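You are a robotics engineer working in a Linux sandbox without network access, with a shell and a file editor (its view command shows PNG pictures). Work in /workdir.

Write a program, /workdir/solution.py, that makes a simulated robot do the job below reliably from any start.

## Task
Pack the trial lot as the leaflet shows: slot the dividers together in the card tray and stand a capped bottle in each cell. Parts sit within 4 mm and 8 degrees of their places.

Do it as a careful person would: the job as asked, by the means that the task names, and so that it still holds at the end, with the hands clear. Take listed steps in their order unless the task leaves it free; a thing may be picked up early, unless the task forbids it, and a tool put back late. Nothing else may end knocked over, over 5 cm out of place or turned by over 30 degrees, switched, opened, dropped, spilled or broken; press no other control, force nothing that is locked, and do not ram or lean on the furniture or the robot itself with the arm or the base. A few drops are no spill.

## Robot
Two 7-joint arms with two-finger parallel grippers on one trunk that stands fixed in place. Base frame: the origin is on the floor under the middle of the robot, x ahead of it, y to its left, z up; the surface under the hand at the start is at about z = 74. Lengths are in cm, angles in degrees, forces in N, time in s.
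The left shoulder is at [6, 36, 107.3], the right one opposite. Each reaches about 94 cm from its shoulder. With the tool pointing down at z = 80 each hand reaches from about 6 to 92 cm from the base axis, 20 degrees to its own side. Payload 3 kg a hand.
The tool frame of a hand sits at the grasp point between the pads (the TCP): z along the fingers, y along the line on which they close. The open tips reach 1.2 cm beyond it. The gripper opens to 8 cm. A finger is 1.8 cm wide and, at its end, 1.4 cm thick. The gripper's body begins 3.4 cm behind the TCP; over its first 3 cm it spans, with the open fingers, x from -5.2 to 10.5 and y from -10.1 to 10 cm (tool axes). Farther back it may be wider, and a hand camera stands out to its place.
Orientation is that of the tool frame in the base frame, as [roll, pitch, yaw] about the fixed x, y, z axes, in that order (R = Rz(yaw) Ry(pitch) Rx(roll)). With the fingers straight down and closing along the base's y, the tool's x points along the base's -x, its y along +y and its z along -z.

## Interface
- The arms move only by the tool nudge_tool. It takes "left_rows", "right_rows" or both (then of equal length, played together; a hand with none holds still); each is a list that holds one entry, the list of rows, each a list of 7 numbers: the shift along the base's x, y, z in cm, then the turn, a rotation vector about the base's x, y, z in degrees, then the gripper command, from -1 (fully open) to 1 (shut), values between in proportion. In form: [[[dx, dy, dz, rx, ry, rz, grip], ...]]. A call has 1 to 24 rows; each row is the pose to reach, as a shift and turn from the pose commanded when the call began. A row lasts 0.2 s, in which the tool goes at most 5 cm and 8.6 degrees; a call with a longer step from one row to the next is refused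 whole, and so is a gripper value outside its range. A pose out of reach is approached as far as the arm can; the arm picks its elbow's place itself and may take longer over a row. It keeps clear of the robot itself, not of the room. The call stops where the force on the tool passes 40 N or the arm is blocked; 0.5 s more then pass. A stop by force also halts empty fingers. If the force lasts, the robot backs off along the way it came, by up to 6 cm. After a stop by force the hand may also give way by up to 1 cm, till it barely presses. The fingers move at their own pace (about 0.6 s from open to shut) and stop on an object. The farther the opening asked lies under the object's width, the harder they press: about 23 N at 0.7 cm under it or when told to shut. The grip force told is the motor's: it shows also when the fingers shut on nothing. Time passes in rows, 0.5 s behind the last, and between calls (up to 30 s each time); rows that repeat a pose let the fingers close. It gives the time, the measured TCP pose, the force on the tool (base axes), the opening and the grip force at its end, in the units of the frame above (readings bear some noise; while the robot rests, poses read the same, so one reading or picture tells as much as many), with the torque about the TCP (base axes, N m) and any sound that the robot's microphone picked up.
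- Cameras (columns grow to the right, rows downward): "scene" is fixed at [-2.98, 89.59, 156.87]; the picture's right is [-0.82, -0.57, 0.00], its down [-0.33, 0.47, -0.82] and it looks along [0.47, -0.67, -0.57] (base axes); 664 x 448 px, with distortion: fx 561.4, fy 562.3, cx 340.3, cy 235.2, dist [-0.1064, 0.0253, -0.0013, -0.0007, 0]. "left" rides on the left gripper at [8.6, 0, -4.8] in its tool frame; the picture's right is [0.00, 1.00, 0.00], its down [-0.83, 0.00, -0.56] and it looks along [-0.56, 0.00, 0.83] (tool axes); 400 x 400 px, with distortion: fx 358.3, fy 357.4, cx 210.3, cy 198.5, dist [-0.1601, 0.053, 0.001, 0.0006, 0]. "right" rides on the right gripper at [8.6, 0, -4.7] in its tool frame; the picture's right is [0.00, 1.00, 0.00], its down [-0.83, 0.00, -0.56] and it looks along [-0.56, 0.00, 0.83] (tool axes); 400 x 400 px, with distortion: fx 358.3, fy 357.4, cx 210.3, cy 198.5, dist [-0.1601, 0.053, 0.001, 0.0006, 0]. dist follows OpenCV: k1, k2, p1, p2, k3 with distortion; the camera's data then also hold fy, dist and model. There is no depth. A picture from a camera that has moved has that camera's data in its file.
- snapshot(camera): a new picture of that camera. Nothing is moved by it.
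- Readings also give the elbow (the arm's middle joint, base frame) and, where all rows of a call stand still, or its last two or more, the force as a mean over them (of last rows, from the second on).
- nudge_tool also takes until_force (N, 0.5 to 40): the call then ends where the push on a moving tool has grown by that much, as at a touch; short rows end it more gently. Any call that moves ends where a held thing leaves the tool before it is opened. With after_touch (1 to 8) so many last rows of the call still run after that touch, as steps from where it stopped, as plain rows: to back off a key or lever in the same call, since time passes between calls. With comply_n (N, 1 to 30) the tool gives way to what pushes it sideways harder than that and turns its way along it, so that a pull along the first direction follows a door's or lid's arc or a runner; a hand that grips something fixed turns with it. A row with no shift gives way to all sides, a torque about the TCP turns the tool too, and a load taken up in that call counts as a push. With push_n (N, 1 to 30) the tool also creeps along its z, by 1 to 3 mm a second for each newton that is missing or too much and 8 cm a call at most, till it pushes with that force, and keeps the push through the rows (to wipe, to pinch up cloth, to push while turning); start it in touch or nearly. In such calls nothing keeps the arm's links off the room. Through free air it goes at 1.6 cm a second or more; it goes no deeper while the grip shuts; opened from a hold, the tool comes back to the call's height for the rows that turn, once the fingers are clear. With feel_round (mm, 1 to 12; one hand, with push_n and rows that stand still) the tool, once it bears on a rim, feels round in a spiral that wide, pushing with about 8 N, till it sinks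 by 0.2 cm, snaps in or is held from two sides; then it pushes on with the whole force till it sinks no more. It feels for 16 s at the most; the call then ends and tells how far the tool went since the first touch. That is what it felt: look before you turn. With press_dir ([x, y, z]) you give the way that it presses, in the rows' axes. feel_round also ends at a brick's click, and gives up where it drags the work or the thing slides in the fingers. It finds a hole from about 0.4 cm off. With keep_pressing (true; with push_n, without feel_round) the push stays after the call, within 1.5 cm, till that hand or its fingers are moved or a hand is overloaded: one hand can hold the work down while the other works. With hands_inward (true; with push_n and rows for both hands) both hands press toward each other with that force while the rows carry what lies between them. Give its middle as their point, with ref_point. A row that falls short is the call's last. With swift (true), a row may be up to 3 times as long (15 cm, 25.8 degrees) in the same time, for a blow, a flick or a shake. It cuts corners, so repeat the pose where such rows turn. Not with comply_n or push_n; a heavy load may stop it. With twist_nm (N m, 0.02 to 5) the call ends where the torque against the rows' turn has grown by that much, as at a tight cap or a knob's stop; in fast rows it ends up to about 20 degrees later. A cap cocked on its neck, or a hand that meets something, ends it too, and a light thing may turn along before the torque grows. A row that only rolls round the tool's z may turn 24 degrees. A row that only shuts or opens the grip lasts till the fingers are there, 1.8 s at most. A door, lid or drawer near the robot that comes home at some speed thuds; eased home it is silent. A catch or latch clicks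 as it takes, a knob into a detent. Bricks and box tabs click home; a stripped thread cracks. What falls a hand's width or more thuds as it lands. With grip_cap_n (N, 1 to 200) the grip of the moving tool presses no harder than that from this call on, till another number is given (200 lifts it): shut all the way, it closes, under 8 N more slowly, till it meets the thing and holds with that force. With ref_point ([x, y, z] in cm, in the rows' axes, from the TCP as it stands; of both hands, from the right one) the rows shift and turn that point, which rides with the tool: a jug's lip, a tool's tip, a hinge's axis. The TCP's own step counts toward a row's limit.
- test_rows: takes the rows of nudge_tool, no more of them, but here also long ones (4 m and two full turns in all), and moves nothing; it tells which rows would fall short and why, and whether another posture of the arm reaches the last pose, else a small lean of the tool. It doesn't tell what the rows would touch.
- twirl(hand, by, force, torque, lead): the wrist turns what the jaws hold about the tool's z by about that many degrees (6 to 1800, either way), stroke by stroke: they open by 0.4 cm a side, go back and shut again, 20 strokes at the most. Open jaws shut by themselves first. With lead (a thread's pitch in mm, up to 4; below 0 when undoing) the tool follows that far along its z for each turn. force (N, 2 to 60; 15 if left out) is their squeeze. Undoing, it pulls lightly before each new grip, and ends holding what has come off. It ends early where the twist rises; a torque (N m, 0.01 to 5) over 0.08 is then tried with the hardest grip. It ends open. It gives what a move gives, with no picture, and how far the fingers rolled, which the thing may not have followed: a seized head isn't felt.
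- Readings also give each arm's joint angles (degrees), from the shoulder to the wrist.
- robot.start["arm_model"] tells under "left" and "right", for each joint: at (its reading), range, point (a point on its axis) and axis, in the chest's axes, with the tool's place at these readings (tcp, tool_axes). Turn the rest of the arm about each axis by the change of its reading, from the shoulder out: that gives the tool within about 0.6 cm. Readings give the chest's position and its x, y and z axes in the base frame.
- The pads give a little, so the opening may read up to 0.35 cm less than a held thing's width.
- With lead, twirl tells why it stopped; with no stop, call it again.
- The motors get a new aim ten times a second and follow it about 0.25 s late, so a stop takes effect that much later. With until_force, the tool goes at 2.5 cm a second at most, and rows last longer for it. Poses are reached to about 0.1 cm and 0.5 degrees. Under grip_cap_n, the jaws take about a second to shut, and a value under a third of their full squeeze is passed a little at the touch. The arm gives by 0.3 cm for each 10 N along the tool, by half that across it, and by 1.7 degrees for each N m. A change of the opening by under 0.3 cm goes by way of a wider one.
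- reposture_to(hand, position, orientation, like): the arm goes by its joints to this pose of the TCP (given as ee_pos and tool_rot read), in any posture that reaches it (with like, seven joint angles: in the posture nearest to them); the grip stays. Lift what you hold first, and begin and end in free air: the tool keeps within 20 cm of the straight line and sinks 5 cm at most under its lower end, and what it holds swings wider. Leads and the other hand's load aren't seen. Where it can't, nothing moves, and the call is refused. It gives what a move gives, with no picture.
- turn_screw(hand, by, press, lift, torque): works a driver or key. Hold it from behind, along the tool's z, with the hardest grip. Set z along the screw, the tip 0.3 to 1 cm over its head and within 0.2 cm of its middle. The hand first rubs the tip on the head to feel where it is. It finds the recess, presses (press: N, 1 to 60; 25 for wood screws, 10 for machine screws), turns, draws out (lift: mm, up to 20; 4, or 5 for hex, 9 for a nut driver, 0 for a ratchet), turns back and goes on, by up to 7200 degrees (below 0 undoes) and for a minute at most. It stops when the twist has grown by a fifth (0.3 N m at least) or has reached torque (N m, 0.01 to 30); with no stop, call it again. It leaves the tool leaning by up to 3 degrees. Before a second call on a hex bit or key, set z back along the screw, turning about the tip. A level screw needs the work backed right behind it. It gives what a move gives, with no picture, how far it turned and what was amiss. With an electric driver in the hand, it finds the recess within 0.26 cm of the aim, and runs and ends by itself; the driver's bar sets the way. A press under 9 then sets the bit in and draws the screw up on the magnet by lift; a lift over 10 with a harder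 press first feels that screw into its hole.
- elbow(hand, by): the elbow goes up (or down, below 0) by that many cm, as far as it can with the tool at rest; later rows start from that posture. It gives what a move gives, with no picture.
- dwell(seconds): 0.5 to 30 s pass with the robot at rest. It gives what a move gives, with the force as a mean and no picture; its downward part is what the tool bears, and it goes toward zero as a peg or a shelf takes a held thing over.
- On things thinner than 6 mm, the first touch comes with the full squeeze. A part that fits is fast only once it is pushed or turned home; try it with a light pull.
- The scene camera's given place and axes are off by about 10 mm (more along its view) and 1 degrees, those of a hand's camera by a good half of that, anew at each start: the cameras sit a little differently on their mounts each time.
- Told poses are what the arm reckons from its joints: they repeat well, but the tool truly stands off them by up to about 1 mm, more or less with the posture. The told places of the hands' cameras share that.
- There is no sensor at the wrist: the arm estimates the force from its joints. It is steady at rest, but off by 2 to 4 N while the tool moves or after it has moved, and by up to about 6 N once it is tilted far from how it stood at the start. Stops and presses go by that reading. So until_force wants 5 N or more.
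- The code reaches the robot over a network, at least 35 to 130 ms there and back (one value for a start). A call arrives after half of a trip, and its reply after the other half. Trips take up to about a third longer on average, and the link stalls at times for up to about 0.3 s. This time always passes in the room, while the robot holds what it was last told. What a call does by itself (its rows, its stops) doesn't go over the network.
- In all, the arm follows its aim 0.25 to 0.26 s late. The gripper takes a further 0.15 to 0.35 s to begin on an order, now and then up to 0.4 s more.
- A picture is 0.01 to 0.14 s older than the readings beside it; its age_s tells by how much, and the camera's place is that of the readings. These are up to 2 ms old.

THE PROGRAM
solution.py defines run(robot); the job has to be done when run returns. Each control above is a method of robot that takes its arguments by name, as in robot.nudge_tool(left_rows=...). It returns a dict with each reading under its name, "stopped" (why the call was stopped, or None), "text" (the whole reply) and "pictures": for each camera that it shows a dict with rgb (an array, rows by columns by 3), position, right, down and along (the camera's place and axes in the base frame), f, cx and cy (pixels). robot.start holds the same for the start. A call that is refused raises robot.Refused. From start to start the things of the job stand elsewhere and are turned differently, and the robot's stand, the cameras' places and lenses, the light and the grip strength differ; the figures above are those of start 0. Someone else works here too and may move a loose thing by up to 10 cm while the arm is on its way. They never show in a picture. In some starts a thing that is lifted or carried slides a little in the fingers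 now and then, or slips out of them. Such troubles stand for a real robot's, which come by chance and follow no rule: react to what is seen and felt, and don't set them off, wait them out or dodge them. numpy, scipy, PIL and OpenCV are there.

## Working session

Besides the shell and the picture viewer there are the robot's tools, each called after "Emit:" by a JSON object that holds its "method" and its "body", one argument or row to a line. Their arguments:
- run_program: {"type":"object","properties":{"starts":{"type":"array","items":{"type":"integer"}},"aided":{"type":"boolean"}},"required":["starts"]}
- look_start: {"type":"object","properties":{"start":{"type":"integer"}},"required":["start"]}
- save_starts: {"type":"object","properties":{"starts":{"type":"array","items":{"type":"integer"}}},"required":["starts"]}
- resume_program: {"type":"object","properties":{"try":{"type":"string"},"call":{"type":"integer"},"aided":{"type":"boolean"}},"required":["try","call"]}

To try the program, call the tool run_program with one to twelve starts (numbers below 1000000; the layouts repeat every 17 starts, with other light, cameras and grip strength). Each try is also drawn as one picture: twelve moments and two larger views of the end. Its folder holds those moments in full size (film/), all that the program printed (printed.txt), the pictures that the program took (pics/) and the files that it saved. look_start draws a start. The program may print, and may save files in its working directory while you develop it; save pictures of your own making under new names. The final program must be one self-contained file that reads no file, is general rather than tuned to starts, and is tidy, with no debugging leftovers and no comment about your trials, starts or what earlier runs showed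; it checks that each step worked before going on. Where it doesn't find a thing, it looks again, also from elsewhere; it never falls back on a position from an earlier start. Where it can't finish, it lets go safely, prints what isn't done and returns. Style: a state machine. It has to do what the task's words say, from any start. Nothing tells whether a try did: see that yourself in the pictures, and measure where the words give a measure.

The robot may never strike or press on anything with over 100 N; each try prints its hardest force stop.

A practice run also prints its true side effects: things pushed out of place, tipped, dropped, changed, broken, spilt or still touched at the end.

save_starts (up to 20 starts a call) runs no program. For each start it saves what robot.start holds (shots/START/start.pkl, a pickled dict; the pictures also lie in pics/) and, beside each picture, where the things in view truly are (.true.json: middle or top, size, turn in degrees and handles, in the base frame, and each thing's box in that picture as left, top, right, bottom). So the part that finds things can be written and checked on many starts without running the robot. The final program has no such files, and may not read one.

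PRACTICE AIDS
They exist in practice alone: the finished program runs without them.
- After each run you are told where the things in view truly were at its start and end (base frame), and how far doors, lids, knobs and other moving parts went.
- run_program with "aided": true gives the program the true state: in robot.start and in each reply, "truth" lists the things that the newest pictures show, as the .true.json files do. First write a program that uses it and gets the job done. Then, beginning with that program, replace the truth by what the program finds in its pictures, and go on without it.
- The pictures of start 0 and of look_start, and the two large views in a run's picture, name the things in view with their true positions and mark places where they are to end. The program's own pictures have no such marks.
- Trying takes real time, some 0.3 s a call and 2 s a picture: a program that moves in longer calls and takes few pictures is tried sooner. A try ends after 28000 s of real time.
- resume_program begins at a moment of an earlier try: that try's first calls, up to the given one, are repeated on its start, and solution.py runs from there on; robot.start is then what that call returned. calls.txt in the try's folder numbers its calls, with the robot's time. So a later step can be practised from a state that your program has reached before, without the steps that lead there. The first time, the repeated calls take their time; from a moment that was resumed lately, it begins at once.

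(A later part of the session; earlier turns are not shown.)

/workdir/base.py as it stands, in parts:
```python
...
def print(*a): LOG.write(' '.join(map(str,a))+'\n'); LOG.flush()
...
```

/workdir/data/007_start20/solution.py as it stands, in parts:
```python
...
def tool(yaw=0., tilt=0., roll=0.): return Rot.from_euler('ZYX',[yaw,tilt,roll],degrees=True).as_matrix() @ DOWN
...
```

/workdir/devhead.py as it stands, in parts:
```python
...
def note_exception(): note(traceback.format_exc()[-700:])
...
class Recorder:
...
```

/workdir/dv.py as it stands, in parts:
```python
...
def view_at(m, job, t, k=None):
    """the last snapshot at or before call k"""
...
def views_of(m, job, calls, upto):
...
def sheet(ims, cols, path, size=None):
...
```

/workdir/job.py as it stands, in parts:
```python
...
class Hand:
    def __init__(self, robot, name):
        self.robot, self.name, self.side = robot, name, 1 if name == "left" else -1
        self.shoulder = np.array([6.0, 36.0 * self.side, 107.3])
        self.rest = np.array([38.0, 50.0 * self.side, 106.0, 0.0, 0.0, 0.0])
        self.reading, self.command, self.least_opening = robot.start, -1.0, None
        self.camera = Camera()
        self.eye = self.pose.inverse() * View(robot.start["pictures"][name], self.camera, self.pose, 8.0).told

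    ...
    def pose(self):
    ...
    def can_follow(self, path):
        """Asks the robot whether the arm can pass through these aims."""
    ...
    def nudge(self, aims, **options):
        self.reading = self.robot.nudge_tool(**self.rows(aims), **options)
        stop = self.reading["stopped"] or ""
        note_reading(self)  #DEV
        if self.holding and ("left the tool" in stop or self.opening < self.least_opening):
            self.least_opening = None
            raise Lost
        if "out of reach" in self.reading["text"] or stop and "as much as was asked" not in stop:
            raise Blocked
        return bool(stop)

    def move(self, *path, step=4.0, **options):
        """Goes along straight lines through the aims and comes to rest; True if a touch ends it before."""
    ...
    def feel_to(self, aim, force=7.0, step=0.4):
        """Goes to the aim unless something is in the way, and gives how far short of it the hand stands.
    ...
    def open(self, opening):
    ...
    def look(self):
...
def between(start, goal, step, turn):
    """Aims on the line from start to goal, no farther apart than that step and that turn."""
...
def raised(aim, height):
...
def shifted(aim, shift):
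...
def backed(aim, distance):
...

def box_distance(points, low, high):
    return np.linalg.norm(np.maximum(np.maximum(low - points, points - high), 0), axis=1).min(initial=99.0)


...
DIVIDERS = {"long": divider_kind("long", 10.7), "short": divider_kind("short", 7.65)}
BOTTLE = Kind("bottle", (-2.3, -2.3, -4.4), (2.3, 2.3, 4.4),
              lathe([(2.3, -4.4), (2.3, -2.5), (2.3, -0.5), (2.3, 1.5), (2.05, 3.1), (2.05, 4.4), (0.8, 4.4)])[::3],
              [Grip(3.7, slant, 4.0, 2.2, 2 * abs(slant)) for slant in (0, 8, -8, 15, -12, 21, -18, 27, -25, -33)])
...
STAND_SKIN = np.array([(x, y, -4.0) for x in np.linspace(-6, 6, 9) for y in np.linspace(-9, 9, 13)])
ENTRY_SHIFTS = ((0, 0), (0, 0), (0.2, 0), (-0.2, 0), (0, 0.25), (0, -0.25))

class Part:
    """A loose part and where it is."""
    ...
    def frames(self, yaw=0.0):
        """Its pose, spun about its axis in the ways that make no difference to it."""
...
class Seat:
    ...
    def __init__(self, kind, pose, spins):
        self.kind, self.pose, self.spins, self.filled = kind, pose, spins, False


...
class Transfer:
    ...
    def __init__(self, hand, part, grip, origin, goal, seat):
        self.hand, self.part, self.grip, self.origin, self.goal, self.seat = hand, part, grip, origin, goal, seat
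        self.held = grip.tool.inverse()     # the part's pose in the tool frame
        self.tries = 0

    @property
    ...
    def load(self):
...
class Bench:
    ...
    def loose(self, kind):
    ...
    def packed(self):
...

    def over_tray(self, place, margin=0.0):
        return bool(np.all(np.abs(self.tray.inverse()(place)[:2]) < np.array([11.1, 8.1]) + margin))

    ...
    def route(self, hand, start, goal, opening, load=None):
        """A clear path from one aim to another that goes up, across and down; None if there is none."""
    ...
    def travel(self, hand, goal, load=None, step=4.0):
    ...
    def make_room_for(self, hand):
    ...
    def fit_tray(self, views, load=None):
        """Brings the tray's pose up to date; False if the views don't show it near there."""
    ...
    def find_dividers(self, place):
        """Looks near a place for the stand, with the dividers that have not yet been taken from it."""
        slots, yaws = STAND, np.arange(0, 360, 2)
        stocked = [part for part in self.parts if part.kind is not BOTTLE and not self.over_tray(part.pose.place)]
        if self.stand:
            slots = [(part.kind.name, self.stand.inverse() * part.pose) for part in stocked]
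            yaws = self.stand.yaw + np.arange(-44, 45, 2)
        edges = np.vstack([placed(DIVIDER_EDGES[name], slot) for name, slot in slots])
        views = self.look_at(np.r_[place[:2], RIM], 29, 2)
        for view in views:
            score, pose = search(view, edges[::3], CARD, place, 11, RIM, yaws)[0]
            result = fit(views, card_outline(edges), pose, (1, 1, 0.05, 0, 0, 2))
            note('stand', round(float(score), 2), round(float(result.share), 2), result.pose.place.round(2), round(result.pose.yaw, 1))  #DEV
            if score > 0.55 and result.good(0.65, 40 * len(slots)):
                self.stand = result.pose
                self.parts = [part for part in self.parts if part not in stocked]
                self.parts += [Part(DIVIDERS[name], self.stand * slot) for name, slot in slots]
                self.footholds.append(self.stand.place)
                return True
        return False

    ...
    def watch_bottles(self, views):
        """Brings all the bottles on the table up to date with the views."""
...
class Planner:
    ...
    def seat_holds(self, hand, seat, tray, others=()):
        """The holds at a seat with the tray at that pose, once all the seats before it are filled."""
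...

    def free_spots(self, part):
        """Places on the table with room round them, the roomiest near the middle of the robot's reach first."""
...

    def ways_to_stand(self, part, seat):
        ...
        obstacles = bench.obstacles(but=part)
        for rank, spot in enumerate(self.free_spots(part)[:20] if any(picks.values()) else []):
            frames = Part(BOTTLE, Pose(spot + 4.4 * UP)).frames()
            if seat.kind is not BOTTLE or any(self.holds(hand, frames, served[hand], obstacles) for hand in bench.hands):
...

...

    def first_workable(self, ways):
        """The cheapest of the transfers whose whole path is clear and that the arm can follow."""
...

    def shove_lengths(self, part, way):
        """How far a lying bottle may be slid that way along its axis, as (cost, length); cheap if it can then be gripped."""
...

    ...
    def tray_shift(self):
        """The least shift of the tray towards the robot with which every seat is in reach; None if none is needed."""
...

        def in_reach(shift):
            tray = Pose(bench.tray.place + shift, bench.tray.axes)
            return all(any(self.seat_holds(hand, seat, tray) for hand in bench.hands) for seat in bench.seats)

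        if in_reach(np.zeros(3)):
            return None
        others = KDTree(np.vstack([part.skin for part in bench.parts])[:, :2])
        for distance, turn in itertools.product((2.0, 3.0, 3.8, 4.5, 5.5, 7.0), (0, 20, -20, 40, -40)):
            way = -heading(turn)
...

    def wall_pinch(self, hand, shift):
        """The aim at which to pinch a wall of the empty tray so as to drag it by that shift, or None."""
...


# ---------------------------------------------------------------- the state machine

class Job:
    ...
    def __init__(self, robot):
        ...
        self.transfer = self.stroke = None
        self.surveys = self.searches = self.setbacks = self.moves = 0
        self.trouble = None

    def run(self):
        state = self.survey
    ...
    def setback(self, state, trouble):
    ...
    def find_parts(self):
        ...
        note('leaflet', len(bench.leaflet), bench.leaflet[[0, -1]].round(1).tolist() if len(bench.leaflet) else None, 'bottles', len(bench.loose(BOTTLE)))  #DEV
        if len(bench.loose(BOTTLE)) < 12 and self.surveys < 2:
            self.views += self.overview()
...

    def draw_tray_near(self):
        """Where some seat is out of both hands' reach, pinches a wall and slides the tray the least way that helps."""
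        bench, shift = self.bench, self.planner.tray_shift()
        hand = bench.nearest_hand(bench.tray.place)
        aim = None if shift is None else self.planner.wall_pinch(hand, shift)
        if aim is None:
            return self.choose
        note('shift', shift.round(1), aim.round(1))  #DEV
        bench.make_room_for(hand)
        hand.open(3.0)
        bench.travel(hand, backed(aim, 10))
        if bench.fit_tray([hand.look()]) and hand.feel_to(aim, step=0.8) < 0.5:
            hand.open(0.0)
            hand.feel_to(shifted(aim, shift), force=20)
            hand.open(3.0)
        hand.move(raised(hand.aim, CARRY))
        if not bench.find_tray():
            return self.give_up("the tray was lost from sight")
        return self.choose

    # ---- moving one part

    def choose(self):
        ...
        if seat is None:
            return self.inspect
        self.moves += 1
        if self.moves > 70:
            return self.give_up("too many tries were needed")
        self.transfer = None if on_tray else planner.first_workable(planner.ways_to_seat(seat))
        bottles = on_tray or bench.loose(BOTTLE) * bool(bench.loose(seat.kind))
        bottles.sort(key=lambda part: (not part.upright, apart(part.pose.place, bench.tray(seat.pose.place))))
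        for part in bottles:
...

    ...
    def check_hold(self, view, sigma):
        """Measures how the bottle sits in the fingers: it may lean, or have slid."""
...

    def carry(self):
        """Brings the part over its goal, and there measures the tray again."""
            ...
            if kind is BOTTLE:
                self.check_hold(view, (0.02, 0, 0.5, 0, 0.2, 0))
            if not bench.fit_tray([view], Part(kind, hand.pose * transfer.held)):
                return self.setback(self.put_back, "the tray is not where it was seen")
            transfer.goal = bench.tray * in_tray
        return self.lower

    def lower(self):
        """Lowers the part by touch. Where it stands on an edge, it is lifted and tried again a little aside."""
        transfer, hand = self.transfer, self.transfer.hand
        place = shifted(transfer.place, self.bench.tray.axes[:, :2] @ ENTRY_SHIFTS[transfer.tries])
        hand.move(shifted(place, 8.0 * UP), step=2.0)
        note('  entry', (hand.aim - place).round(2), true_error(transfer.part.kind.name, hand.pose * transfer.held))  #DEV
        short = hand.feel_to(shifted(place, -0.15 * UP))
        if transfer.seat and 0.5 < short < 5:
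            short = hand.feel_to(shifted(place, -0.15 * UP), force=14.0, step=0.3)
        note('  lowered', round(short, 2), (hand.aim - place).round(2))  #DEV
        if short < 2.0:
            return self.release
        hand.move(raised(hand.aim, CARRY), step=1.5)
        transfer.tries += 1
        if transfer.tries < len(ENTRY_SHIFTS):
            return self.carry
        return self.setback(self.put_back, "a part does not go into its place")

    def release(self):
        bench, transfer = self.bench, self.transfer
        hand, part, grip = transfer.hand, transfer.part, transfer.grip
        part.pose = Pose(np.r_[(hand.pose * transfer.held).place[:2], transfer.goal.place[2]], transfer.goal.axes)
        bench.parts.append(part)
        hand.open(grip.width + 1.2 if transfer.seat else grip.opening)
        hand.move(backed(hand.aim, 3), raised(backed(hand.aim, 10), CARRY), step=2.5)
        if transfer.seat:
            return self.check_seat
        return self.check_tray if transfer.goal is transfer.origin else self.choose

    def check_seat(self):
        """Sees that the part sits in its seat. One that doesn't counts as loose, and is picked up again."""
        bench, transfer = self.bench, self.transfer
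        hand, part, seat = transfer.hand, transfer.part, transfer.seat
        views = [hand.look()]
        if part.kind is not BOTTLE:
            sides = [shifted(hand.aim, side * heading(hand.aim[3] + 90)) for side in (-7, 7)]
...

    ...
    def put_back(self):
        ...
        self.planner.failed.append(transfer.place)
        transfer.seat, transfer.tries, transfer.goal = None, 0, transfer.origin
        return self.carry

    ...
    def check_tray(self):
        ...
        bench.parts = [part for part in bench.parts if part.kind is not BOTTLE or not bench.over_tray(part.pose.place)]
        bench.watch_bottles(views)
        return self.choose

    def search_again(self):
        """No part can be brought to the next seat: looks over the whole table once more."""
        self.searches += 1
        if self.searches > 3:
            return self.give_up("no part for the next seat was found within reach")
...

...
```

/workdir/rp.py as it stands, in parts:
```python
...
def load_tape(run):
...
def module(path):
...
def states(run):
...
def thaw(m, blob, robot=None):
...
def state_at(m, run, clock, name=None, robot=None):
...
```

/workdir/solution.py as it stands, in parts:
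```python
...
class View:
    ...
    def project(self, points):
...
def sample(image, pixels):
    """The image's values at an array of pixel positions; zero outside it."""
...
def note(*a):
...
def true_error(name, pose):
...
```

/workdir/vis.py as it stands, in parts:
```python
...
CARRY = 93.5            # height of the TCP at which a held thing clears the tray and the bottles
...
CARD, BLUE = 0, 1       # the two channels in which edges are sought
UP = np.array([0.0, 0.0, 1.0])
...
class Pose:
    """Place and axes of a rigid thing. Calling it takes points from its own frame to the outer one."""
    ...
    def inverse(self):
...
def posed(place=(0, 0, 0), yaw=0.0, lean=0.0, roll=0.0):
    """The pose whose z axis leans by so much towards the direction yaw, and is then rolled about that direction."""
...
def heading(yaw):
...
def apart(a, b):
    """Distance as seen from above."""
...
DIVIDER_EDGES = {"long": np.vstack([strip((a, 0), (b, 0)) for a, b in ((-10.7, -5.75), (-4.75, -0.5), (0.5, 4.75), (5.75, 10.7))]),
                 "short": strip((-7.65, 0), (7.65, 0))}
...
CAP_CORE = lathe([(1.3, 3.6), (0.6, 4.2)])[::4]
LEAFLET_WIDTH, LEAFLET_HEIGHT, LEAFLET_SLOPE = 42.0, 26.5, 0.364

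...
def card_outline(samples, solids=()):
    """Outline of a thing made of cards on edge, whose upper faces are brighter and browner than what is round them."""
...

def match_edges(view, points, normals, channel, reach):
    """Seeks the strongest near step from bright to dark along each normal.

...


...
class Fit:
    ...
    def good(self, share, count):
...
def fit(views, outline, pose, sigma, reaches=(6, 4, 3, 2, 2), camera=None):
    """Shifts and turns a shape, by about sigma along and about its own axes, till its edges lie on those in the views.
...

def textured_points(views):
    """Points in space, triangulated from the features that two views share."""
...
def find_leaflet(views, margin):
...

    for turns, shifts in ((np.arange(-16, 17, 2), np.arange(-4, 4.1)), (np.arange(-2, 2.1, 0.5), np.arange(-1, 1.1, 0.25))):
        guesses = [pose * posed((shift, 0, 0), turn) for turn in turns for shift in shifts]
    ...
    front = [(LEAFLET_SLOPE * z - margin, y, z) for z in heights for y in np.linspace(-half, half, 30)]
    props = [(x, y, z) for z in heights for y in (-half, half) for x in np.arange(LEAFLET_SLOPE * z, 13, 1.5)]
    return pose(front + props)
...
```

View /workdir/tmp/a.png

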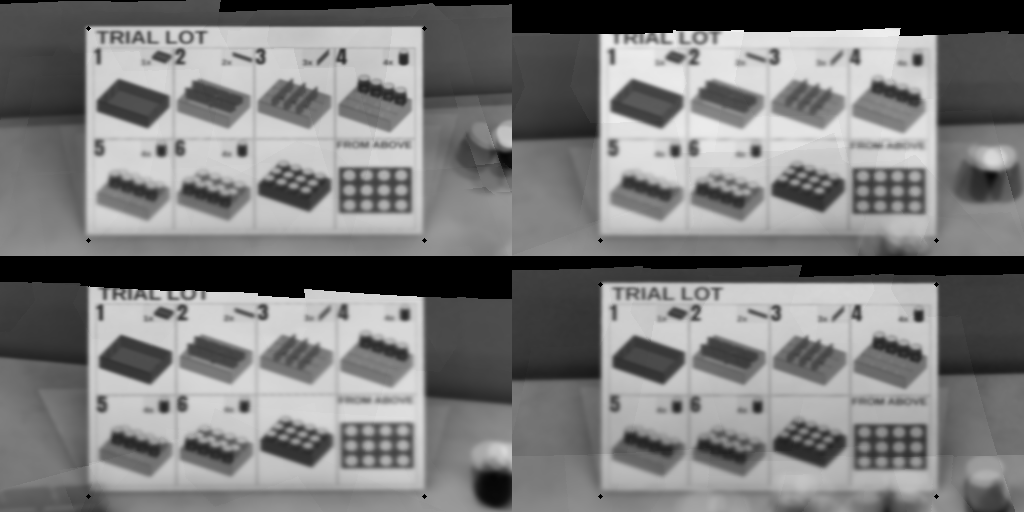

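```bash
cd /workdir && cp job.py tmp/job_v2.py && python3 - <<'E'
s=open('vis.py').read()
s=s.replace("42.0, 26.5, 0.364","42.0, 26.5, 0.577").replace("np.arange(LEAFLET_SLOPE * z, 13, 1.5)","np.arange(LEAFLET_SLOPE * z, 16, 1.5)")
s=s.replace("((np.arange(-16, 17, 2), np.arange(-4, 4.1)),","((np.arange(-12, 13, 2), np.arange(-3, 3.1)),")
open('vis.py','w').write(s)
s=open('job.py').read()
def rep(a,b):
    global s
    assert s.count(a)==1,(s.count(a),a); s=s.replace(a,b)
rep("np.array([38.0, 50.0 * self.side, 106.0, 0.0, 0.0, 0.0])","np.array([34.0, 58.0 * self.side, 106.0, 0.0, 0.0, 0.0])")
rep('''            raise Lost
        if "out of reach"''','''            raise Lost
        if "left the tool" in stop:
            return self.nudge(between(self.aim, aims[-1], 2.0, 7.0)[:24], **options)
        if "out of reach"''')
# first_workable
a=s.index("    def first_workable"); b=s.index("    def shove_lengths")
s=s[:a]+'''    def way_there(self, hand, aim, opening):
        """A clear path that the arm can follow from where it is to a hold; None if there is none."""
        path = self.bench.route(hand, hand.aim, backed(aim, 10), opening)
        self.bench.make_room_for(hand)
        return path + [aim] if path and hand.can_follow(path + [aim]) else None

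    def first_workable(self, ways):
        """The cheapest of the transfers whose whole path is clear and that the arm can follow."""
        refused = []
        for _, transfer in sorted(ways, key=lambda way: way[0]):
            hand, pick, place = transfer.hand, transfer.pick, transfer.place
            mark = np.r_[100 * hand.side, pick, place]
            if any(np.abs(mark[:len(other)] - other).max() < 8 for other in refused):
                continue
            there = self.way_there(hand, pick, transfer.grip.opening)
            onward = there and self.bench.route(hand, pick, raised(place, CARRY), transfer.grip.width, transfer.load)
            if onward and hand.can_follow([*there, *onward, place, *retreat(place)]):
                return transfer
            note('  refused', hand.name, pick.round(0), place.round(0), bool(there), bool(onward))  #DEV
            refused.append(mark if there else mark[:7])
            if len(refused) > 80:
                break
        return None

'''+s[b:]
rep('''def box_distance(''','''def retreat(aim):
    """The way on which the opened fingers leave a part."""
    return [backed(aim, 3), raised(backed(aim, 3), aim[2] + 6), raised(backed(aim, 3), CARRY)]


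def box_distance(''')
rep("hand.move(backed(hand.aim, 3), raised(backed(hand.aim, 10), CARRY), step=2.5)","hand.move(*retreat(hand.aim), step=2.5)")
s=s.replace("return [backed(aim, 3), raised(backed(aim, 3), aim[2] + 6), raised(backed(aim, 3), CARRY)]","return [backed(aim, 4), raised(backed(aim, 4), CARRY)]")
# wall pinch
a=s.index("    def wall_pinch"); b=s.index("# ---------------------------------------------------------------- the state machine")
s=s[:a]+'''    def wall_pinch(self, shift):
        """The hand and the aim with which to pinch a wall of the tray so as to drag it by that shift, or None."""
        bench, pinches = self.bench, []
        around = np.vstack([bench.leaflet] + [part.skin for part in bench.parts])
        obstacles = np.vstack([around - share * shift for share in (0, 0.5, 1)] + [part.skin for part in bench.packed()])
        walls = [posed((10.7 * k, 0, 0), 90) for k in (1, -1)] + [Pose((x, 7.9 * k, 0)) for k in (1, -1) for x in (2.6, -2.6)]
        for hand, wall in itertools.product(bench.hands, walls):
            card = Part(DIVIDERS["short"], bench.tray * wall)
            holds = self.holds(hand, card.frames(), card.kind.grips, obstacles, 2.2)
            behind = (bench.tray.place - card.pose.place) @ shift
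            pinches += [(grip.cost + cost + behind, hand, aim) for grip in holds for cost, _, aim in holds[grip]]
        ranked = sorted(pinches, key=lambda pinch: pinch[0])[:20]
        return next(((hand, aim) for _, hand, aim in ranked if self.way_there(hand, aim, 2.5)), None)


'''+s[b:]
a=s.index("    def draw_tray_near"); b=s.index("    # ---- moving one part")
s=s[:a]+'''    def draw_tray_near(self):
        """Where some seat is out of both hands' reach, pinches a wall and slides the tray the least way that helps."""
        bench, shift = self.bench, self.planner.tray_shift()
        pinch = shift is not None and self.drags < 3 and self.planner.wall_pinch(shift)
        if not pinch:
            return self.choose
        hand, aim = pinch
        note('shift', shift.round(1), hand.name, aim.round(1))  #DEV
        self.drags += 1
        bench.make_room_for(hand)
        hand.open(2.5)
        bench.travel(hand, backed(aim, 10))
        if bench.fit_tray([hand.look()]) and hand.feel_to(aim, step=0.8) < 0.5:
            hand.open(0.0)
            hand.feel_to(shifted(aim, shift), force=20)
            hand.open(2.5)
        hand.move(*retreat(hand.aim), step=2.5)
        return self.check_tray

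'''+s[b:]
rep("self.surveys = self.searches = self.setbacks = self.moves = 0","self.surveys = self.searches = self.drags = self.setbacks = self.moves = 0")
rep('''            return all(any(self.seat_holds(hand, seat, tray) for hand in bench.hands) for seat in bench.seats)
''','''            return all(seat.filled or any(self.seat_holds(hand, seat, tray) for hand in bench.hands) for seat in bench.seats)
''')
rep('''        others = KDTree(np.vstack([part.skin for part in bench.parts])[:, :2])
''','''        others = KDTree(np.vstack([bench.leaflet] + [part.skin for part in bench.parts])[:, :2])
''')
rep('''        bench.watch_bottles(views)
        return self.choose

    def search_again''','''        bench.watch_bottles(views)
        return self.draw_tray_near

    def search_again''')
# choose: which bottles may be moved
rep('''        bottles = on_tray or bench.loose(BOTTLE) * bool(bench.loose(seat.kind))
        bottles.sort(''','''        bottles = on_tray or [part for part in bench.loose(BOTTLE) if seat.kind is BOTTLE or planner.crowds(part.pose.place, seat)]
        bottles.sort(''')
rep('''    def free_spots(self, part):''','''    def crowds(self, place, seat):
        """Whether a bottle at that place may keep the hand from a divider or from its seat."""
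        dividers = [part.pose for part in self.bench.loose(seat.kind)] + [self.bench.tray * seat.pose]
        return seat.kind is not BOTTLE and any(apart(place, pose.place) < 15 for pose in dividers)

    def free_spots(self, part):''')
rep('''        for rank, spot in enumerate(self.free_spots(part)[:20] if any(picks.values()) else []):
''','''        spots = [spot for spot in self.free_spots(part) if not self.crowds(spot, seat)]
        spots = [spot for spot in spots if apart(spot, part.pose.place) > 5 or not part.upright]
        for rank, spot in enumerate(spots[:20] if any(picks.values()) else []):
''')
# dividers: along-length check in the stand
rep('''                self.parts += [Part(DIVIDERS[name], self.stand * slot) for name, slot in slots]
''','''                self.parts += [Part(DIVIDERS[name], slid_divider(views, name, self.stand * slot)) for name, slot in slots]
''')
open('job.py','w').write(s)
s=open('vis.py').read()
rep('''def textured_points(''','''def slid_divider(views, name, pose):
    """The pose of a divider in its stand: the one given, unless its ends show that it has slid along its slot."""
    outline, sigma = card_outline(DIVIDER_EDGES[name]), (0.3, 0.1, 0, 0, 0, 0.3)
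    fits = [fit(views, outline, pose * Pose((slide, 0, 0)), sigma, (5, 3, 2, 2)) for slide in np.arange(-2.4, 2.5, 0.6)]
    best = max(fits, key=lambda result: result.share).pose
    note('  slid', name, (pose.inverse() * best).place.round(2), [round(float(f.share), 2) for f in fits], true_error(name, best))  #DEV
    return best if apart(best.place, pose.place) > 0.2 else pose


def textured_points(''')
open('vis.py','w').write(s)
E
python3 build.py dev; cat > tmp/t9.py <<'E'
import sys,pickle,time; sys.path.insert(0,'/workdir')
import rp, dv, cv2, numpy as np
m=rp.module('/workdir/solution.py'); m.note=print
for st in (1,2,9,12):
    run=f'011_start{st}'
    job,s=rp.state_at(m,run,1e9,'draw_tray_near'); b=job.bench
    start,calls=rp.load_tape(run); views=dv.views_of(m,job,calls,s[0])[-2:]; m._S['truth']=calls[s[0]-1][2]['truth']; del calls
    for p in b.parts:
        if p.kind is not m.BOTTLE: m.slid_divider(views,p.kind.name,p.pose*m.Pose((np.random.uniform(-1.5,1.5),0,0)))
E
python3 tmp/t9.py
```

```text
1634 lines
  slid short [ 0.81 -0.01  0.  ] [0.73, 0.77, 0.8, 0.85, 0.88, 0.99, 0.99, 0.87, 0.83] <err [0.   0.04 0.01] -0.0>
  slid short [-0.66  0.    0.  ] [0.83, 0.87, 0.9, 1.0, 0.9, 0.86, 0.83, 0.8, 0.79] <err [-0.05 -0.03  0.01] -0.0>
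  slid short [-1.5  0.   0. ] [0.88, 1.0, 1.0, 0.88, 0.85, 0.81, 0.78, 0.76, 0.76] <err [ 0.   -0.    0.01] -0.1>
  slid long [-0.3 -0.   0. ] [0.63, 0.65, 0.68, 0.99, 0.99, 0.69, 0.69, 0.62, 0.6] <err [-0.06  0.01  0.01] -0.1>
  slid long [0.88 0.   0.  ] [0.52, 0.56, 0.58, 0.62, 0.65, 0.96, 0.96, 0.65, 0.62] <err [-0.    0.04  0.01] -0.1>
  slid short [-0.18 -0.    0.  ] [0.8, 0.81, 0.86, 0.97, 0.97, 0.88, 0.84, 0.81, 0.77] <err [-0.07  0.06  0.02] -0.2>
  slid short [ 0.05 -0.    0.  ] [0.78, 0.83, 0.86, 0.9, 1.0, 0.9, 0.87, 0.83, 0.79] <err [0.   0.02 0.02] -0.2>
  slid short [ 0.36 -0.    0.  ] [0.77, 0.81, 0.84, 0.88, 1.0, 1.0, 0.89, 0.85, 0.81] <err [-0.04  0.02  0.02] -0.3>
  slid long [-1.48  0.    0.  ] [0.67, 0.98, 0.98, 0.72, 0.65, 0.61, 0.6, 0.56, 0.54] <err [-0.06 -0.02  0.02] -0.3>
  slid long [-0.14  0.01  0.  ] [0.6, 0.63, 0.67, 0.99, 0.99, 0.76, 0.65, 0.62, 0.59] <err [ 0.01 -0.03  0.02] -0.3>
  slid short [ 0.09 -0.    0.  ] [0.76, 0.79, 0.83, 0.87, 0.95, 0.88, 0.87, 0.84, 0.82] <err [0.04 0.02 0.02] 0.4>
  slid short [1.21 0.   0.  ] [0.71, 0.75, 0.8, 0.82, 0.86, 0.9, 0.99, 0.9, 0.86] <err [0.03 0.06 0.02] 0.4>
  slid short [-0.32  0.01  0.  ] [0.81, 0.85, 0.88, 1.0, 1.0, 0.88, 0.85, 0.81, 0.77] <err [0.03 0.05 0.02] 0.4>
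  slid long [-0.27 -0.    0.  ] [0.63, 0.66, 0.68, 1.0, 1.0, 0.81, 0.65, 0.65, 0.61] <err [0.01 0.02 0.02] 0.4>
  slid long [ 1.41 -0.    0.  ] [0.54, 0.56, 0.59, 0.61, 0.65, 0.76, 0.98, 0.98, 0.66] <err [0.01 0.09 0.02] 0.4>
  slid short [ 0.45 -0.    0.  ] [0.76, 0.8, 0.83, 0.87, 0.99, 0.99, 0.9, 0.85, 0.82] <err [ 0.05 -0.01  0.05] -0.5>
  slid short [-0.22  0.    0.  ] [0.81, 0.84, 0.88, 1.0, 1.0, 0.89, 0.85, 0.81, 0.78] <err [ 0.02 -0.05  0.05] -0.5>
  slid short [-0.91  0.    0.  ] [0.85, 0.88, 1.0, 1.0, 0.88, 0.85, 0.8, 0.78, 0.73] <err [-0.   -0.09  0.05] -0.5>
  slid long [ 1.21 -0.    0.  ] [0.58, 0.59, 0.62, 0.64, 0.67, 0.78, 1.0, 0.79, 0.67] <err [ 0.06 -0.03  0.05] -0.5>
  slid long [0.6 0.  0. ] [0.58, 0.61, 0.63, 0.66, 0.73, 1.0, 0.79, 0.66, 0.64] <err [ 0.04 -0.07  0.05] -0.5>
```

```bash
cd /workdir && cat > mkres.py <<'E'
"""python3 mkres.py RUN CLOCK STATE [extra.py ...]: dev build that resumes the pickled Job; prints the call to resume at"""
import sys, base64, zlib, subprocess, rp
run, clock, name = sys.argv[1], float(sys.argv[2]), sys.argv[3]
s = [s for s in rp.states(run) if s[1] <= clock + 0.05 and s[2] == name][-1]
code = f'''
import base64, zlib
_BLOB = {base64.b64encode(zlib.compress(s[3]))!r}
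def _thaw(rec):
    class U(pickle.Unpickler):
        def persistent_load(s, p): return rec if p == 'robot' else None if p == 'view' else globals()[p[6:]] if p.startswith('class ') else dict(DIVIDERS, bottle=BOTTLE)[p.split()[1]]
    job = U(io.BytesIO(zlib.decompress(base64.b64decode(_BLOB)))).load(); _S['job'] = job
    for k in ('drags', 'setbacks', 'moves'): setattr(job, k, 0)
    for h in job.bench.hands: h.rest = np.array([34.0, 58.0 * h.side, 106.0, 0, 0, 0])
    return job
def main(job):
    job.survey = job.{name}; job.run()
def run(robot):
    job = _thaw(Recorder(robot))
    try: main(job)
    except Exception: note_exception(); raise
    finally: note('END real', round(time.time()-_S['t0']), 'setbacks', job.setbacks, 'trouble', job.trouble)
'''
open('tmp/res_head.py', 'w').write(code)
subprocess.run(['python3', 'build.py', 'dev', 'tmp/res_head.py', *sys.argv[4:]])
print('resume', run, 'call', s[0], 'clock', s[1])
E
cat > tmp/x_ins.py <<'E'
def tr(name): return max([t for t in _S['truth'] if name in t['name']], key=lambda t: t['centre'][2])
def main(job):
    b, t = job.bench, job.transfer; hand = t.hand
    for lat, along, yaw, dither in CASES:
        job.carry()
        place = t.place; place = shifted(place, lat * heading(place[3] + 90) + along * heading(place[3])); place[3] += yaw
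        hand.move(shifted(place, 8.0 * UP), step=2.0)
        before = np.array(tr('tray')['centre']); res = (hand.aim - place).round(2)
        if dither:
            side = heading(place[3] + 90)
            path = [shifted(place, h * UP + dither * (-1) ** k * side) for k, h in enumerate(np.arange(ZONE, ZONE - 1.5, -0.2))]
            hand.move(shifted(place, (ZONE + 0.3) * UP), step=0.8)
            hand.nudge([a for a in path for _ in range(2)])
        short = hand.feel_to(shifted(place, -0.15 * UP))
        d = [x for x in _S['truth'] if t.part.kind.name in x['name']]; d = min(d, key=lambda x: apart(x['centre'], hand.aim))
        note('CASE', (lat, along, yaw, dither), 'res', res[[0, 1, 3]], 'short', round(short, 2), 'tilt', d['tilt'], 'tray moved', (np.array(tr('tray')['centre']) - before).round(1)[:2], hand.reading[hand.name + '_wrist_force'])
        hand.move(raised(hand.aim, CARRY), step=1.5)
        if tr(t.part.kind.name)['tilt'] >= 1 or short > 0.6:
            b.travel(hand, raised(t.pick, CARRY), t.load); hand.move(shifted(t.pick, 6 * UP), step=2.0)
            s1 = hand.feel_to(t.pick); s2 = hand.feel_to(shifted(t.pick, -0.15 * UP), force=14.0, step=0.3)
            hand.move(raised(hand.aim, CARRY), step=1.5); hand.look()
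            note('CASE   levelled', round(s1, 2), round(s2, 2), 'tilt', tr(t.part.kind.name)['tilt'], true_error(t.part.kind.name, hand.pose * t.held))
ZONE = 6.0
CASES = [(0.15,0,0,0),(-0.25,0,0,0),(0.25,0,0,0),(-0.35,0,0,0),(0.35,0,0,0),(0,0,1.2,0),(0.15,0,-1.0,0),(0,0.2,0,0),(0,-0.3,0,0),(0,0.4,0,0),
         (-0.25,0,0,0.18),(0.25,0,0,0.18),(-0.35,0,0,0.18),(0.35,0,0,0.18),(0,0,1.2,0.18),(0.15,0,-1.0,0.18),(0.45,0,0,0.18)]
E
grep -n "PLAN [0-3] \|STATE lower" runs/011_start12/log.txt | head -8 | cut -c1-120; python3 mkres.py 011_start12 185 lower tmp/x_ins.py; sed -n '1,3p;118,126p' runs/011_start12/calls.txt | cut -c1-120
```

```text
42: 123.2 PLAN 0 left long seat [ 0.   0.  -0.9] [68.0, 35.7, 79.7, -74.5, -0.0, 0.0] [60.0, 9.5, 79.4, 3.3, -0.0, 0.0]
54: 146.7 STATE lower
64: 159.9 PLAN 1 left long seat [ 0.   0.  -0.9] [71.4, 36.6, 79.7, -74.5, -8.0, 0.0] [60.4, 4.1, 79.4, 3.3, -8.0, 0.0]
76: 178.5 STATE lower
87: 191.6 PLAN 2 left short seat [ 0.   0.  -0.9] [64.5, 34.7, 79.7, -74.5, -0.0, 0.0] [65.5, 7.0, 79.4, -86.3, -0.0, 0.
99: 209.8 STATE lower
110: 222.6 PLAN 3 left short seat [ 0.   0.  -0.9] [61.0, 33.7, 79.7, -74.5, -0.0, 0.0] [60.2, 6.7, 79.4, -86.5, -0.0, 0
122: 239.8 STATE lower
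1680 lines
resume 011_start12 call 120 clock 178.5
1 3.4 s nudge_tool
2 6.2 s nudge_tool
3 6.3 s test_rows
118 174.7 s nudge_tool
119 178.5 s nudge_tool
120 178.6 s snapshot
121 180.4 s nudge_tool
122 185.5 s nudge_tool
123 187.2 s nudge_tool
124 189.6 s nudge_tool
125 189.7 s snapshot
126 189.8 s test_rows
```

```bash
cd /workdir && python3 mkres.py 011_start12 147 lower tmp/x_ins.py
```

```text
1680 lines
resume 011_start12 call 101 clock 146.7
```

Emit:
{"method": "resume_program", "body": {
  "try": "011_start12",
  "call": 101,
  "aided": true
}}

```text
start 12: the program ran to its end; ended at 431 s after 131 calls; force stops 0; side effects: divider long0 is still touched; picture: runs/012_start12/film.png
truly, at the start (base frame, cm): card tray middle [60.2, 6.9, 77.4], turned -177.0 degrees; short divider middle [57.5, 32.8, 77.7], turned -74.0 degrees; short divider middle [61.0, 33.8, 77.7], turned -74.0 degrees; short divider middle [64.5, 34.8, 77.7], turned -74.0 degrees; long divider middle [67.9, 35.7, 77.7], turned -74.0 degrees; long divider middle [71.4, 36.7, 77.7], turned -74.0 degrees; capped bottle middle [49.1, -15.7, 78.4], turned 103.0 degrees; capped bottle middle [53.5, -41.4, 78.4], turned -160.0 degrees; capped bottle middle [42.7, -45.7, 78.4], turned 47.0 degrees; capped bottle middle [58.2, -15.9, 78.4], turned -14.0 degrees; capped bottle middle [67.6, -23.7, 78.4], turned -5.0 degrees; capped bottle middle [51.4, -27.6, 78.4], turned 20.0 degrees; capped bottle middle [86.1, -18.5, 78.4], turned -116.0 degrees; capped bottle middle [61.9, -38.3, 78.4], turned 15.0 degrees; capped bottle middle [40.1, -23.0, 78.4], turned -34.0 degrees; capped bottle middle [76.3, -27.5, 78.4], turned -32.0 degrees
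truly, at the end (base frame, cm): card tray middle [60.7, 7.4, 77.4], turned -178.0 degrees; short divider middle [57.5, 32.8, 77.7], turned -75.0 degrees; short divider middle [60.9, 33.8, 77.7], turned -75.0 degrees; short divider middle [64.4, 34.7, 77.7], turned -75.0 degrees; long divider middle [60.6, 10.0, 91.5], turned 2.0 degrees; long divider middle [71.3, 36.7, 77.7], turned -75.0 degrees; capped bottle middle [49.1, -15.7, 78.4], turned 103.0 degrees; capped bottle middle [53.5, -41.4, 78.4], turned -160.0 degrees; capped bottle middle [42.7, -45.7, 78.4], turned 47.0 degrees; capped bottle middle [58.2, -15.9, 78.4], turned -14.0 degrees; capped bottle middle [67.6, -23.7, 78.4], turned -5.0 degrees; capped bottle middle [51.4, -27.6, 78.4], turned 20.0 degrees; capped bottle middle [86.1, -18.5, 78.4], turned -116.0 degrees; capped bottle middle [61.9, -38.3, 78.4], turned 15.0 degrees; capped bottle middle [40.1, -23.0, 78.4], turned -34.0 degrees; capped bottle middle [76.3, -27.5, 78.4], turned -32.0 degrees
```

```bash
cd /workdir && grep CASE runs/012_start12/log.txt | cut -c1-200
```

```text
 155.5 CASE (0.15, 0, 0, 0) res [-0.    0.02  0.01] short 0.23 tilt 0 tray moved [-0.1  0.1] [0.2, -0.9, 0.7]
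 165.4 CASE (-0.25, 0, 0, 0) res [-0.03 -0.05  0.09] short 5.88 tilt 1 tray moved [0. 0.] [0.5, 0.9, 2.5]
 181.6 CASE   levelled 0.09 0.16 tilt 1 <err [-0.05  0.02  0.07] -0.3>
 192.8 CASE (0.25, 0, 0, 0) res [ 0.01 -0.03 -0.1 ] short 0.24 tilt 0 tray moved [0.  0.2] [-0.5, -0.4, 0.2]
 202.7 CASE (-0.35, 0, 0, 0) res [ 0.03  0.   -0.  ] short 5.94 tilt 1 tray moved [0. 0.] [-0.7, -0.1, 0.8]
 218.8 CASE   levelled 0.07 0.16 tilt 1 <err [ 0.01  0.06 -0.01] -0.4>
 232.1 CASE (0.35, 0, 0, 0) res [ 0.04 -0.06  0.27] short 0.22 tilt 0 tray moved [0.  0.2] [-0.5, 0.1, 0.4]
 242.1 CASE (0, 0, 1.2, 0) res [-0.05 -0.   -0.09] short 5.49 tilt 1 tray moved [0.1 0. ] [-1.1, 0.1, 0.8]
 259.7 CASE   levelled 1.75 0.16 tilt 1 <err [ 0.01 -0.02  0.06] -0.5>
 270.8 CASE (0.15, 0, -1.0, 0) res [-0.01 -0.05  0.31] short 0.23 tilt 0 tray moved [0.  0.1] [0.4, 0.8, 1.9]
 282.3 CASE (0, 0.2, 0, 0) res [-0.01 -0.04  0.38] short 0.21 tilt 0 tray moved [ 0.2 -0.1] [-0.7, -0.4, 0.8]
 295.2 CASE (0, -0.3, 0, 0) res [0.04 0.03 0.01] short 0.21 tilt 0 tray moved [-0.3 -0.1] [-1.0, -0.2, 1.8]
 306.8 CASE (0, 0.4, 0, 0) res [ 0.07  0.02 -0.01] short 0.23 tilt 0 tray moved [0.4 0. ] [-0.2, -1.6, 1.7]
 322.2 CASE (-0.25, 0, 0, 0.18) res [-0.03 -0.01  0.  ] short 0.22 tilt 0 tray moved [ 0.  -0.4] [-0.1, -0.5, 0.8]
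 337.5 CASE (0.25, 0, 0, 0.18) res [ 0.02  0.01 -0.01] short 0.23 tilt 0 tray moved [0.  0.1] [-2.2, -1.0, 0.5]
 351.6 CASE (-0.35, 0, 0, 0.18) res [-0.05  0.03  0.04] short 5.97 tilt 1 tray moved [ 0.  -0.1] [0.0, -1.9, 1.2]
 367.4 CASE   levelled 0.07 0.11 tilt 0 <err [-0.02  0.06  0.01] 0.3>
 381.9 CASE (0.35, 0, 0, 0.18) res [0.04 0.02 0.15] short 0.22 tilt 0 tray moved [0.1 0.2] [-0.2, 0.1, 3.9]
 397.2 CASE (0, 0, 1.2, 0.18) res [ 0.03 -0.04 -0.57] short 0.19 tilt 0 tray moved [ 0.1 -0.1] [-0.5, -1.0, 4.1]
 412.5 CASE (0.15, 0, -1.0, 0.18) res [ 0.06  0.05 -0.36] short 0.23 tilt 0 tray moved [0.  0.1] [-0.7, 0.2, 0.4]
 427.8 CASE (0.45, 0, 0, 0.18) res [0.04 0.05 0.5 ] short 0.21 tilt 0 tray moved [0.  0.4] [-0.5, -0.4, -0.2]
```

```bash
cd /workdir && cat > tmp/t10.py <<'E'
import sys,pickle,time; sys.path.insert(0,'/workdir')
import rp, dv, cv2, numpy as np
m=rp.module('/workdir/solution.py'); ims=[]
for st in (1,3,4,9,10,12,13):
    run=f'011_start{st}'; S=rp.states(run); start,calls=rp.load_tape(run)
    class T: pass
    t=T(); t.calls=calls; out=[]
    for s in [s for s in S if s[2]=='lower'][:3]:
        job=rp.thaw(m,s[3]); v=dv.view_at(m,job,t,s[0])
        ys=np.arange(-2.5,2.5,0.01); res=[]
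        for z in (0.9,0.5):
            P=v.tool(np.array([[(0.9,y,z+dz) for y in ys] for dz in (-0.1,0,0.1)]))
            g=m.sample(v.channels,v.project(P))[...,1].mean(0); d=np.gradient(g)
            l=ys[np.argmin(np.where((ys<-0.5)&(ys>-1.3),d,0))]; r=ys[np.argmax(np.where((ys>0.5)&(ys<1.3),d,0))]; res.append(f'{(l+r)/2:+.2f}({r-l:.2f})')
        out.append(' '.join(res))
    print(st,job.transfer.hand.name,job.transfer.hand.camera.mount[:3].round(2),np.degrees(job.transfer.hand.camera.mount[3:]).round(2),' | '.join(out))
    X,Y=np.meshgrid(np.arange(-2.5,2.5,0.02),np.arange(-1.5,2,0.02)[::-1]); im=m.sample(v.rgb,v.project(v.tool(np.dstack([0*X+0.9,X,Y]))))[...,::-1].copy(); im[::4,125]=(0,0,255); im[40,::4]=(0,0,255); ims.append(im)
    del calls,t
dv.sheet(ims,4,'tmp/a.png')
E
python3 tmp/t10.py
```

```text
1 left [-0.23  0.19 -0.46] [ 0.09 -0.38 -0.1 ] +0.05(2.15) +0.05(2.15) | +0.04(2.13) +0.04(2.15) | -0.00(2.12) -0.00(2.12)
3 left [ 0.07 -0.64 -0.02] [-0.26 -0.11  0.15] -0.09(2.16) -0.09(2.17) | -0.08(2.17) -0.08(2.17) | +0.24(1.60) -0.04(2.14)
4 left [-0.45 -0.3  -0.59] [-0.25  0.54  0.18] -0.01(2.17) -0.01(2.19) | +0.01(2.17) +0.01(2.19) | +0.05(2.15) +0.05(2.16)
9 left [-0.28 -0.22  1.32] [-0.05 -0.18  0.06] +0.02(2.17) +0.02(2.17) | +0.10(2.18) +0.10(2.17) | +0.06(2.17) +0.06(2.17)
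10 left [ 0.07  0.1  -0.78] [-0.63  0.21  0.46] +0.04(2.17) +0.05(2.18) | +0.05(2.17) +0.06(2.18) | +0.10(2.12) +0.08(2.13)
12 left [-0.18  0.09  1.31] [ 0.49  0.09 -0.46] -0.07(2.16) -0.07(2.16) | -0.07(2.16) -0.09(2.15) | -0.03(2.14) -0.04(2.14)
13 left [ 0.73  0.59 -0.37] [ 0.22 -0.14  0.16] -0.04(2.18) -0.05(2.17) | -0.06(2.13) -0.05(2.15) | -0.02(2.15) -0.02(2.14)
```

View /workdir/tmp/a.png

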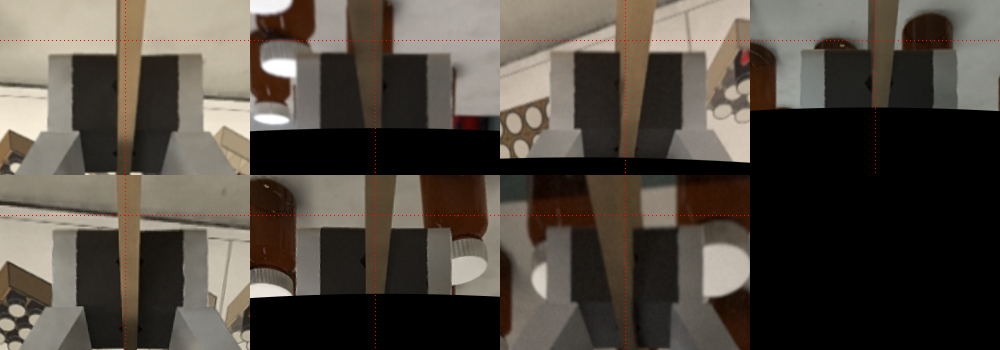

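```bash
cd /workdir && python3 - <<'E'
def rep(a,b):
    global s
    assert s.count(a)==1,(s.count(a),a); s=s.replace(a,b)
s=open('vis.py').read()
rep('''LEAFLET_WIDTH, LEAFLET_HEIGHT''','''PAD_EDGES = np.array([(0.9, s * 1.08, z) for s in (1, -1) for z in np.arange(0.2, 0.95, 0.1)])     # in the tool frame
LEAFLET_WIDTH, LEAFLET_HEIGHT''')
rep('''def match_edges(''','''def pad_outline(view, tool):
    """Outline of the dark pads, shut on a divider, against the lighter fingers."""
    return tool(PAD_EDGES), np.sign(PAD_EDGES[:, 1:2]) * (-1, 0), BLUE


def match_edges(''')
open('vis.py','w').write(s)
s=open('job.py').read()
rep("ENTRY_SHIFTS = ((0, 0), (0, 0), (0.2, 0), (-0.2, 0), (0, 0.25), (0, -0.25))","ENTRY_SHIFTS = ((0, 0), (0, 0), (0, 0.2), (0, -0.2), (0.2, 0), (-0.2, 0))    # by the number of misses so far")
rep("self.kind, self.pose, self.spins, self.filled = kind, pose, spins, False","self.kind, self.pose, self.spins = kind, pose, spins\n        self.filled, self.misses = False, 0")
rep("        self.tries = 0\n","        self.misses = 0\n")
rep('''    def carry(self):''','''    def check_pads(self, view):
        """Measures how far to the side the fingers hold the divider, as this same camera sees the tray."""
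        transfer, tool = self.transfer, self.transfer.hand.pose
        result = fit([view], pad_outline, tool, (0, 0.15, 0, 0, 0, 0), (6, 4, 3))
        note('  pads', round(float(result.share), 2), tool.inverse()(result.pose.place).round(2))  #DEV
        if result.good(0.6, 8):
            transfer.held.place[1] = tool.inverse()(result.pose.place)[1]

    def carry(self):''')
rep('''                self.check_hold(view, (0.02, 0, 0.5, 0, 0.2, 0))
''','''                self.check_hold(view, (0.02, 0, 0.5, 0, 0.2, 0))
            else:
                self.check_pads(view)
''')
a=s.index("    def lower(self):"); b=s.index("    def check_seat")
s=s[:a]+'''    def lower(self):
        """Lowers the part by touch. Where it stands on an edge, it is lifted and tried again a little aside.

        A divider that misses its seat may have turned in the fingers, so it is first squared up in its stand."""
        transfer, hand, seat = self.transfer, self.transfer.hand, self.transfer.seat
        divider, entry = transfer.part.kind is not BOTTLE, seat or transfer
        place = shifted(transfer.place, self.bench.tray.axes[:, :2] @ ENTRY_SHIFTS[entry.misses % len(ENTRY_SHIFTS)])
        hand.move(shifted(place, 8.0 * UP), step=2.0)
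        note('  entry', (hand.aim - place).round(2), true_error(transfer.part.kind.name, hand.pose * transfer.held))  #DEV
        short = hand.feel_to(shifted(place, -0.15 * UP))
        if (seat or divider) and 0.5 < short < 3.5:
            short = hand.feel_to(shifted(place, -0.15 * UP), force=14.0, step=0.3)
        note('  lowered', round(short, 2), (hand.aim - place).round(2))  #DEV
        if short < 2.0:
            return self.release
        hand.move(raised(hand.aim, CARRY), step=1.5)
        entry.misses += 1
        if seat and divider or entry.misses % len(ENTRY_SHIFTS) == 0:
            return self.setback(self.put_back, "a part does not go into its place")
        return self.carry

    def release(self):
        bench, transfer = self.bench, self.transfer
        hand, part, grip = transfer.hand, transfer.part, transfer.grip
        part.pose = Pose(np.r_[(hand.pose * transfer.held).place[:2], transfer.goal.place[2]], transfer.goal.axes)
        bench.parts.append(part)
        hand.open(grip.width + 1.2 if transfer.seat else grip.opening)
        hand.move(*retreat(hand.aim), step=2.5)
        if transfer.seat:
            return self.check_seat
        if part.kind is not BOTTLE:
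            bench.find_dividers(bench.stand.place)
        return self.check_tray if transfer.goal is transfer.origin else self.choose

'''+s[b:]
rep("transfer.seat, transfer.tries, transfer.goal = None, 0, transfer.origin","transfer.seat, transfer.misses, transfer.goal = None, 0, transfer.origin")
rep('''    def over_tray(''','''    def missing(self):
        """How many of the twelve bottles are neither packed nor known on the table."""
        return 12 - sum(part.kind is BOTTLE for part in self.parts + self.packed())

    def over_tray(''')
rep('''            return self.inspect
        self.moves += 1''','''            return self.inspect
        if bench.missing() > self.sought:
            return self.search_again
        self.sought = min(self.sought, bench.missing())
        self.moves += 1''')
rep('''        self.trouble = None

    def run''','''        self.sought = 0         # how many missing bottles the whole table has been searched for
        self.trouble = None

    def run''')
rep('''        """No part can be brought to the next seat: looks over the whole table once more."""
        self.searches += 1''','''        """A bottle is missing, or no part can be brought to the next seat: looks over the whole table once more."""
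        self.searches, self.sought = self.searches + 1, self.bench.missing()''')
rep("        if self.searches > 3:","        if self.searches > 4:")
rep("        if len(bench.loose(BOTTLE)) < 12 and self.surveys < 2:","        if bench.missing() > 0 and self.surveys < 2:")
open('job.py','w').write(s)
E
python3 build.py dev; cat > tmp/t10.py <<'E'
import sys,pickle,time; sys.path.insert(0,'/workdir')
import rp, dv, cv2, numpy as np
m=rp.module('/workdir/solution.py'); ims=[]
for st in (1,3,4,9,10,12,13):
    run=f'011_start{st}'; S=rp.states(run); start,calls=rp.load_tape(run)
    class T: pass
    t=T(); t.calls=calls; out=[]
    for s in [s for s in S if s[2]=='lower'][:5]:
        job=rp.thaw(m,s[3]); v=dv.view_at(m,job,t,s[0])
        r=m.fit([v],m.pad_outline,v.tool,(0,0.15,0,0,0,0),(6,4,3)); out.append(f'{v.tool.inverse()(r.pose.place)[1]:+.2f}({r.share:.2f})')
    print(st,' | '.join(out)); del calls,t
E
python3 tmp/t10.py; grep -h "left the tool" runs/00[89]*/log.txt runs/011*/log.txt | cut -c1-110
```

```text
1664 lines
1 +0.06(1.00) | +0.04(1.00) | -0.00(1.00) | +0.04(0.92) | -0.00(0.98)
3 -0.08(1.00) | -0.07(1.00) | -0.04(1.00) | -0.03(1.00) | -0.03(0.94)
4 -0.01(1.00) | +0.01(1.00) | +0.05(1.00) | +0.05(1.00) | +0.03(0.33)
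9 +0.02(1.00) | +0.10(1.00) | +0.07(1.00) | +0.07(1.00) | +0.03(1.00)
10 +0.05(1.00) | +0.06(1.00) | +0.09(1.00) | +0.06(1.00) | +0.04(1.00)
12 -0.07(1.00) | -0.08(1.00) | -0.03(1.00) | -0.06(1.00) | -0.08(1.00)
13 -0.04(1.00) | -0.05(1.00) | -0.02(1.00) | +0.01(1.00) | -0.00(1.00)
 509.7     TEXT left [ 80.5   4.8  93.2 -44.8  -8. ] [0.7, 0.3, 0.3] 3.01 ['stopped in row 10 (left hand): the
 575.9     TEXT right [ 63.8 -47.2  93.5  15.4   0.3] [0.9, 0.9, -0.7] 3.05 ['stopped in row 10 (right hand): 
 690.1     TEXT right [52.9 -8.7 93.5 14.9  0.7] [-1.0, 1.0, 0.7] 3.02 ['heard: thud', 'stopped in row 10 (rig
 302.2     TEXT right [ 78.  -37.3  90.5  17.5  -0.1] [-0.3, 0.2, 1.3] 3.0 ['stopped in row 8 (right hand): th
 414.2     TEXT right [ 66.6 -28.3  91.2  39.9  -0.2] [0.2, 1.0, 2.1] 3.02 ['stopped in row 8 (right hand): th
 337.7     TEXT right [ 85.6 -23.7  93.5  22.7  -8.    0. ] [-1.7, -1.3, 0.2] 3.0 ['stopped in row 10 (right h
 474.4     TEXT left [ 80.4   4.8  93.5 -44.9  -7.8  -0.1] [-0.4, -0.5, -1.0] 3.0 ['stopped in row 10 (left ha
 555.0     TEXT left [ 65.7   5.4  91.2 -43.7  -1.8  -0.1] [-1.1, -1.0, 0.9] 3.01 ['stopped in row 8 (left han
1690.7     TEXT right [65.9 -9.8 90.5 46.1 -1.4 -0.3] [-0.2, 0.8, 1.6] 2.98 ['stopped in row 8 (right hand): t
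1863.1     TEXT right [60.4  0.3 93.5 46.5 -1.9 -0.8] [-0.7, 1.4, 1.2] 3.02 ['stopped in row 10 (right hand): 
 387.4     TEXT left [ 55.9 -29.5  90.2 -65.2 -12.1  -0. ] [0.4, 1.3, 0.0] 3.02 ['stopped in row 7 (left hand)
 777.1     TEXT right [ 40.7 -55.1  93.5  -8.5  -0.1   0.2] [-0.3, 0.2, -1.5] 3.02 ['stopped in row 1 (right h
```

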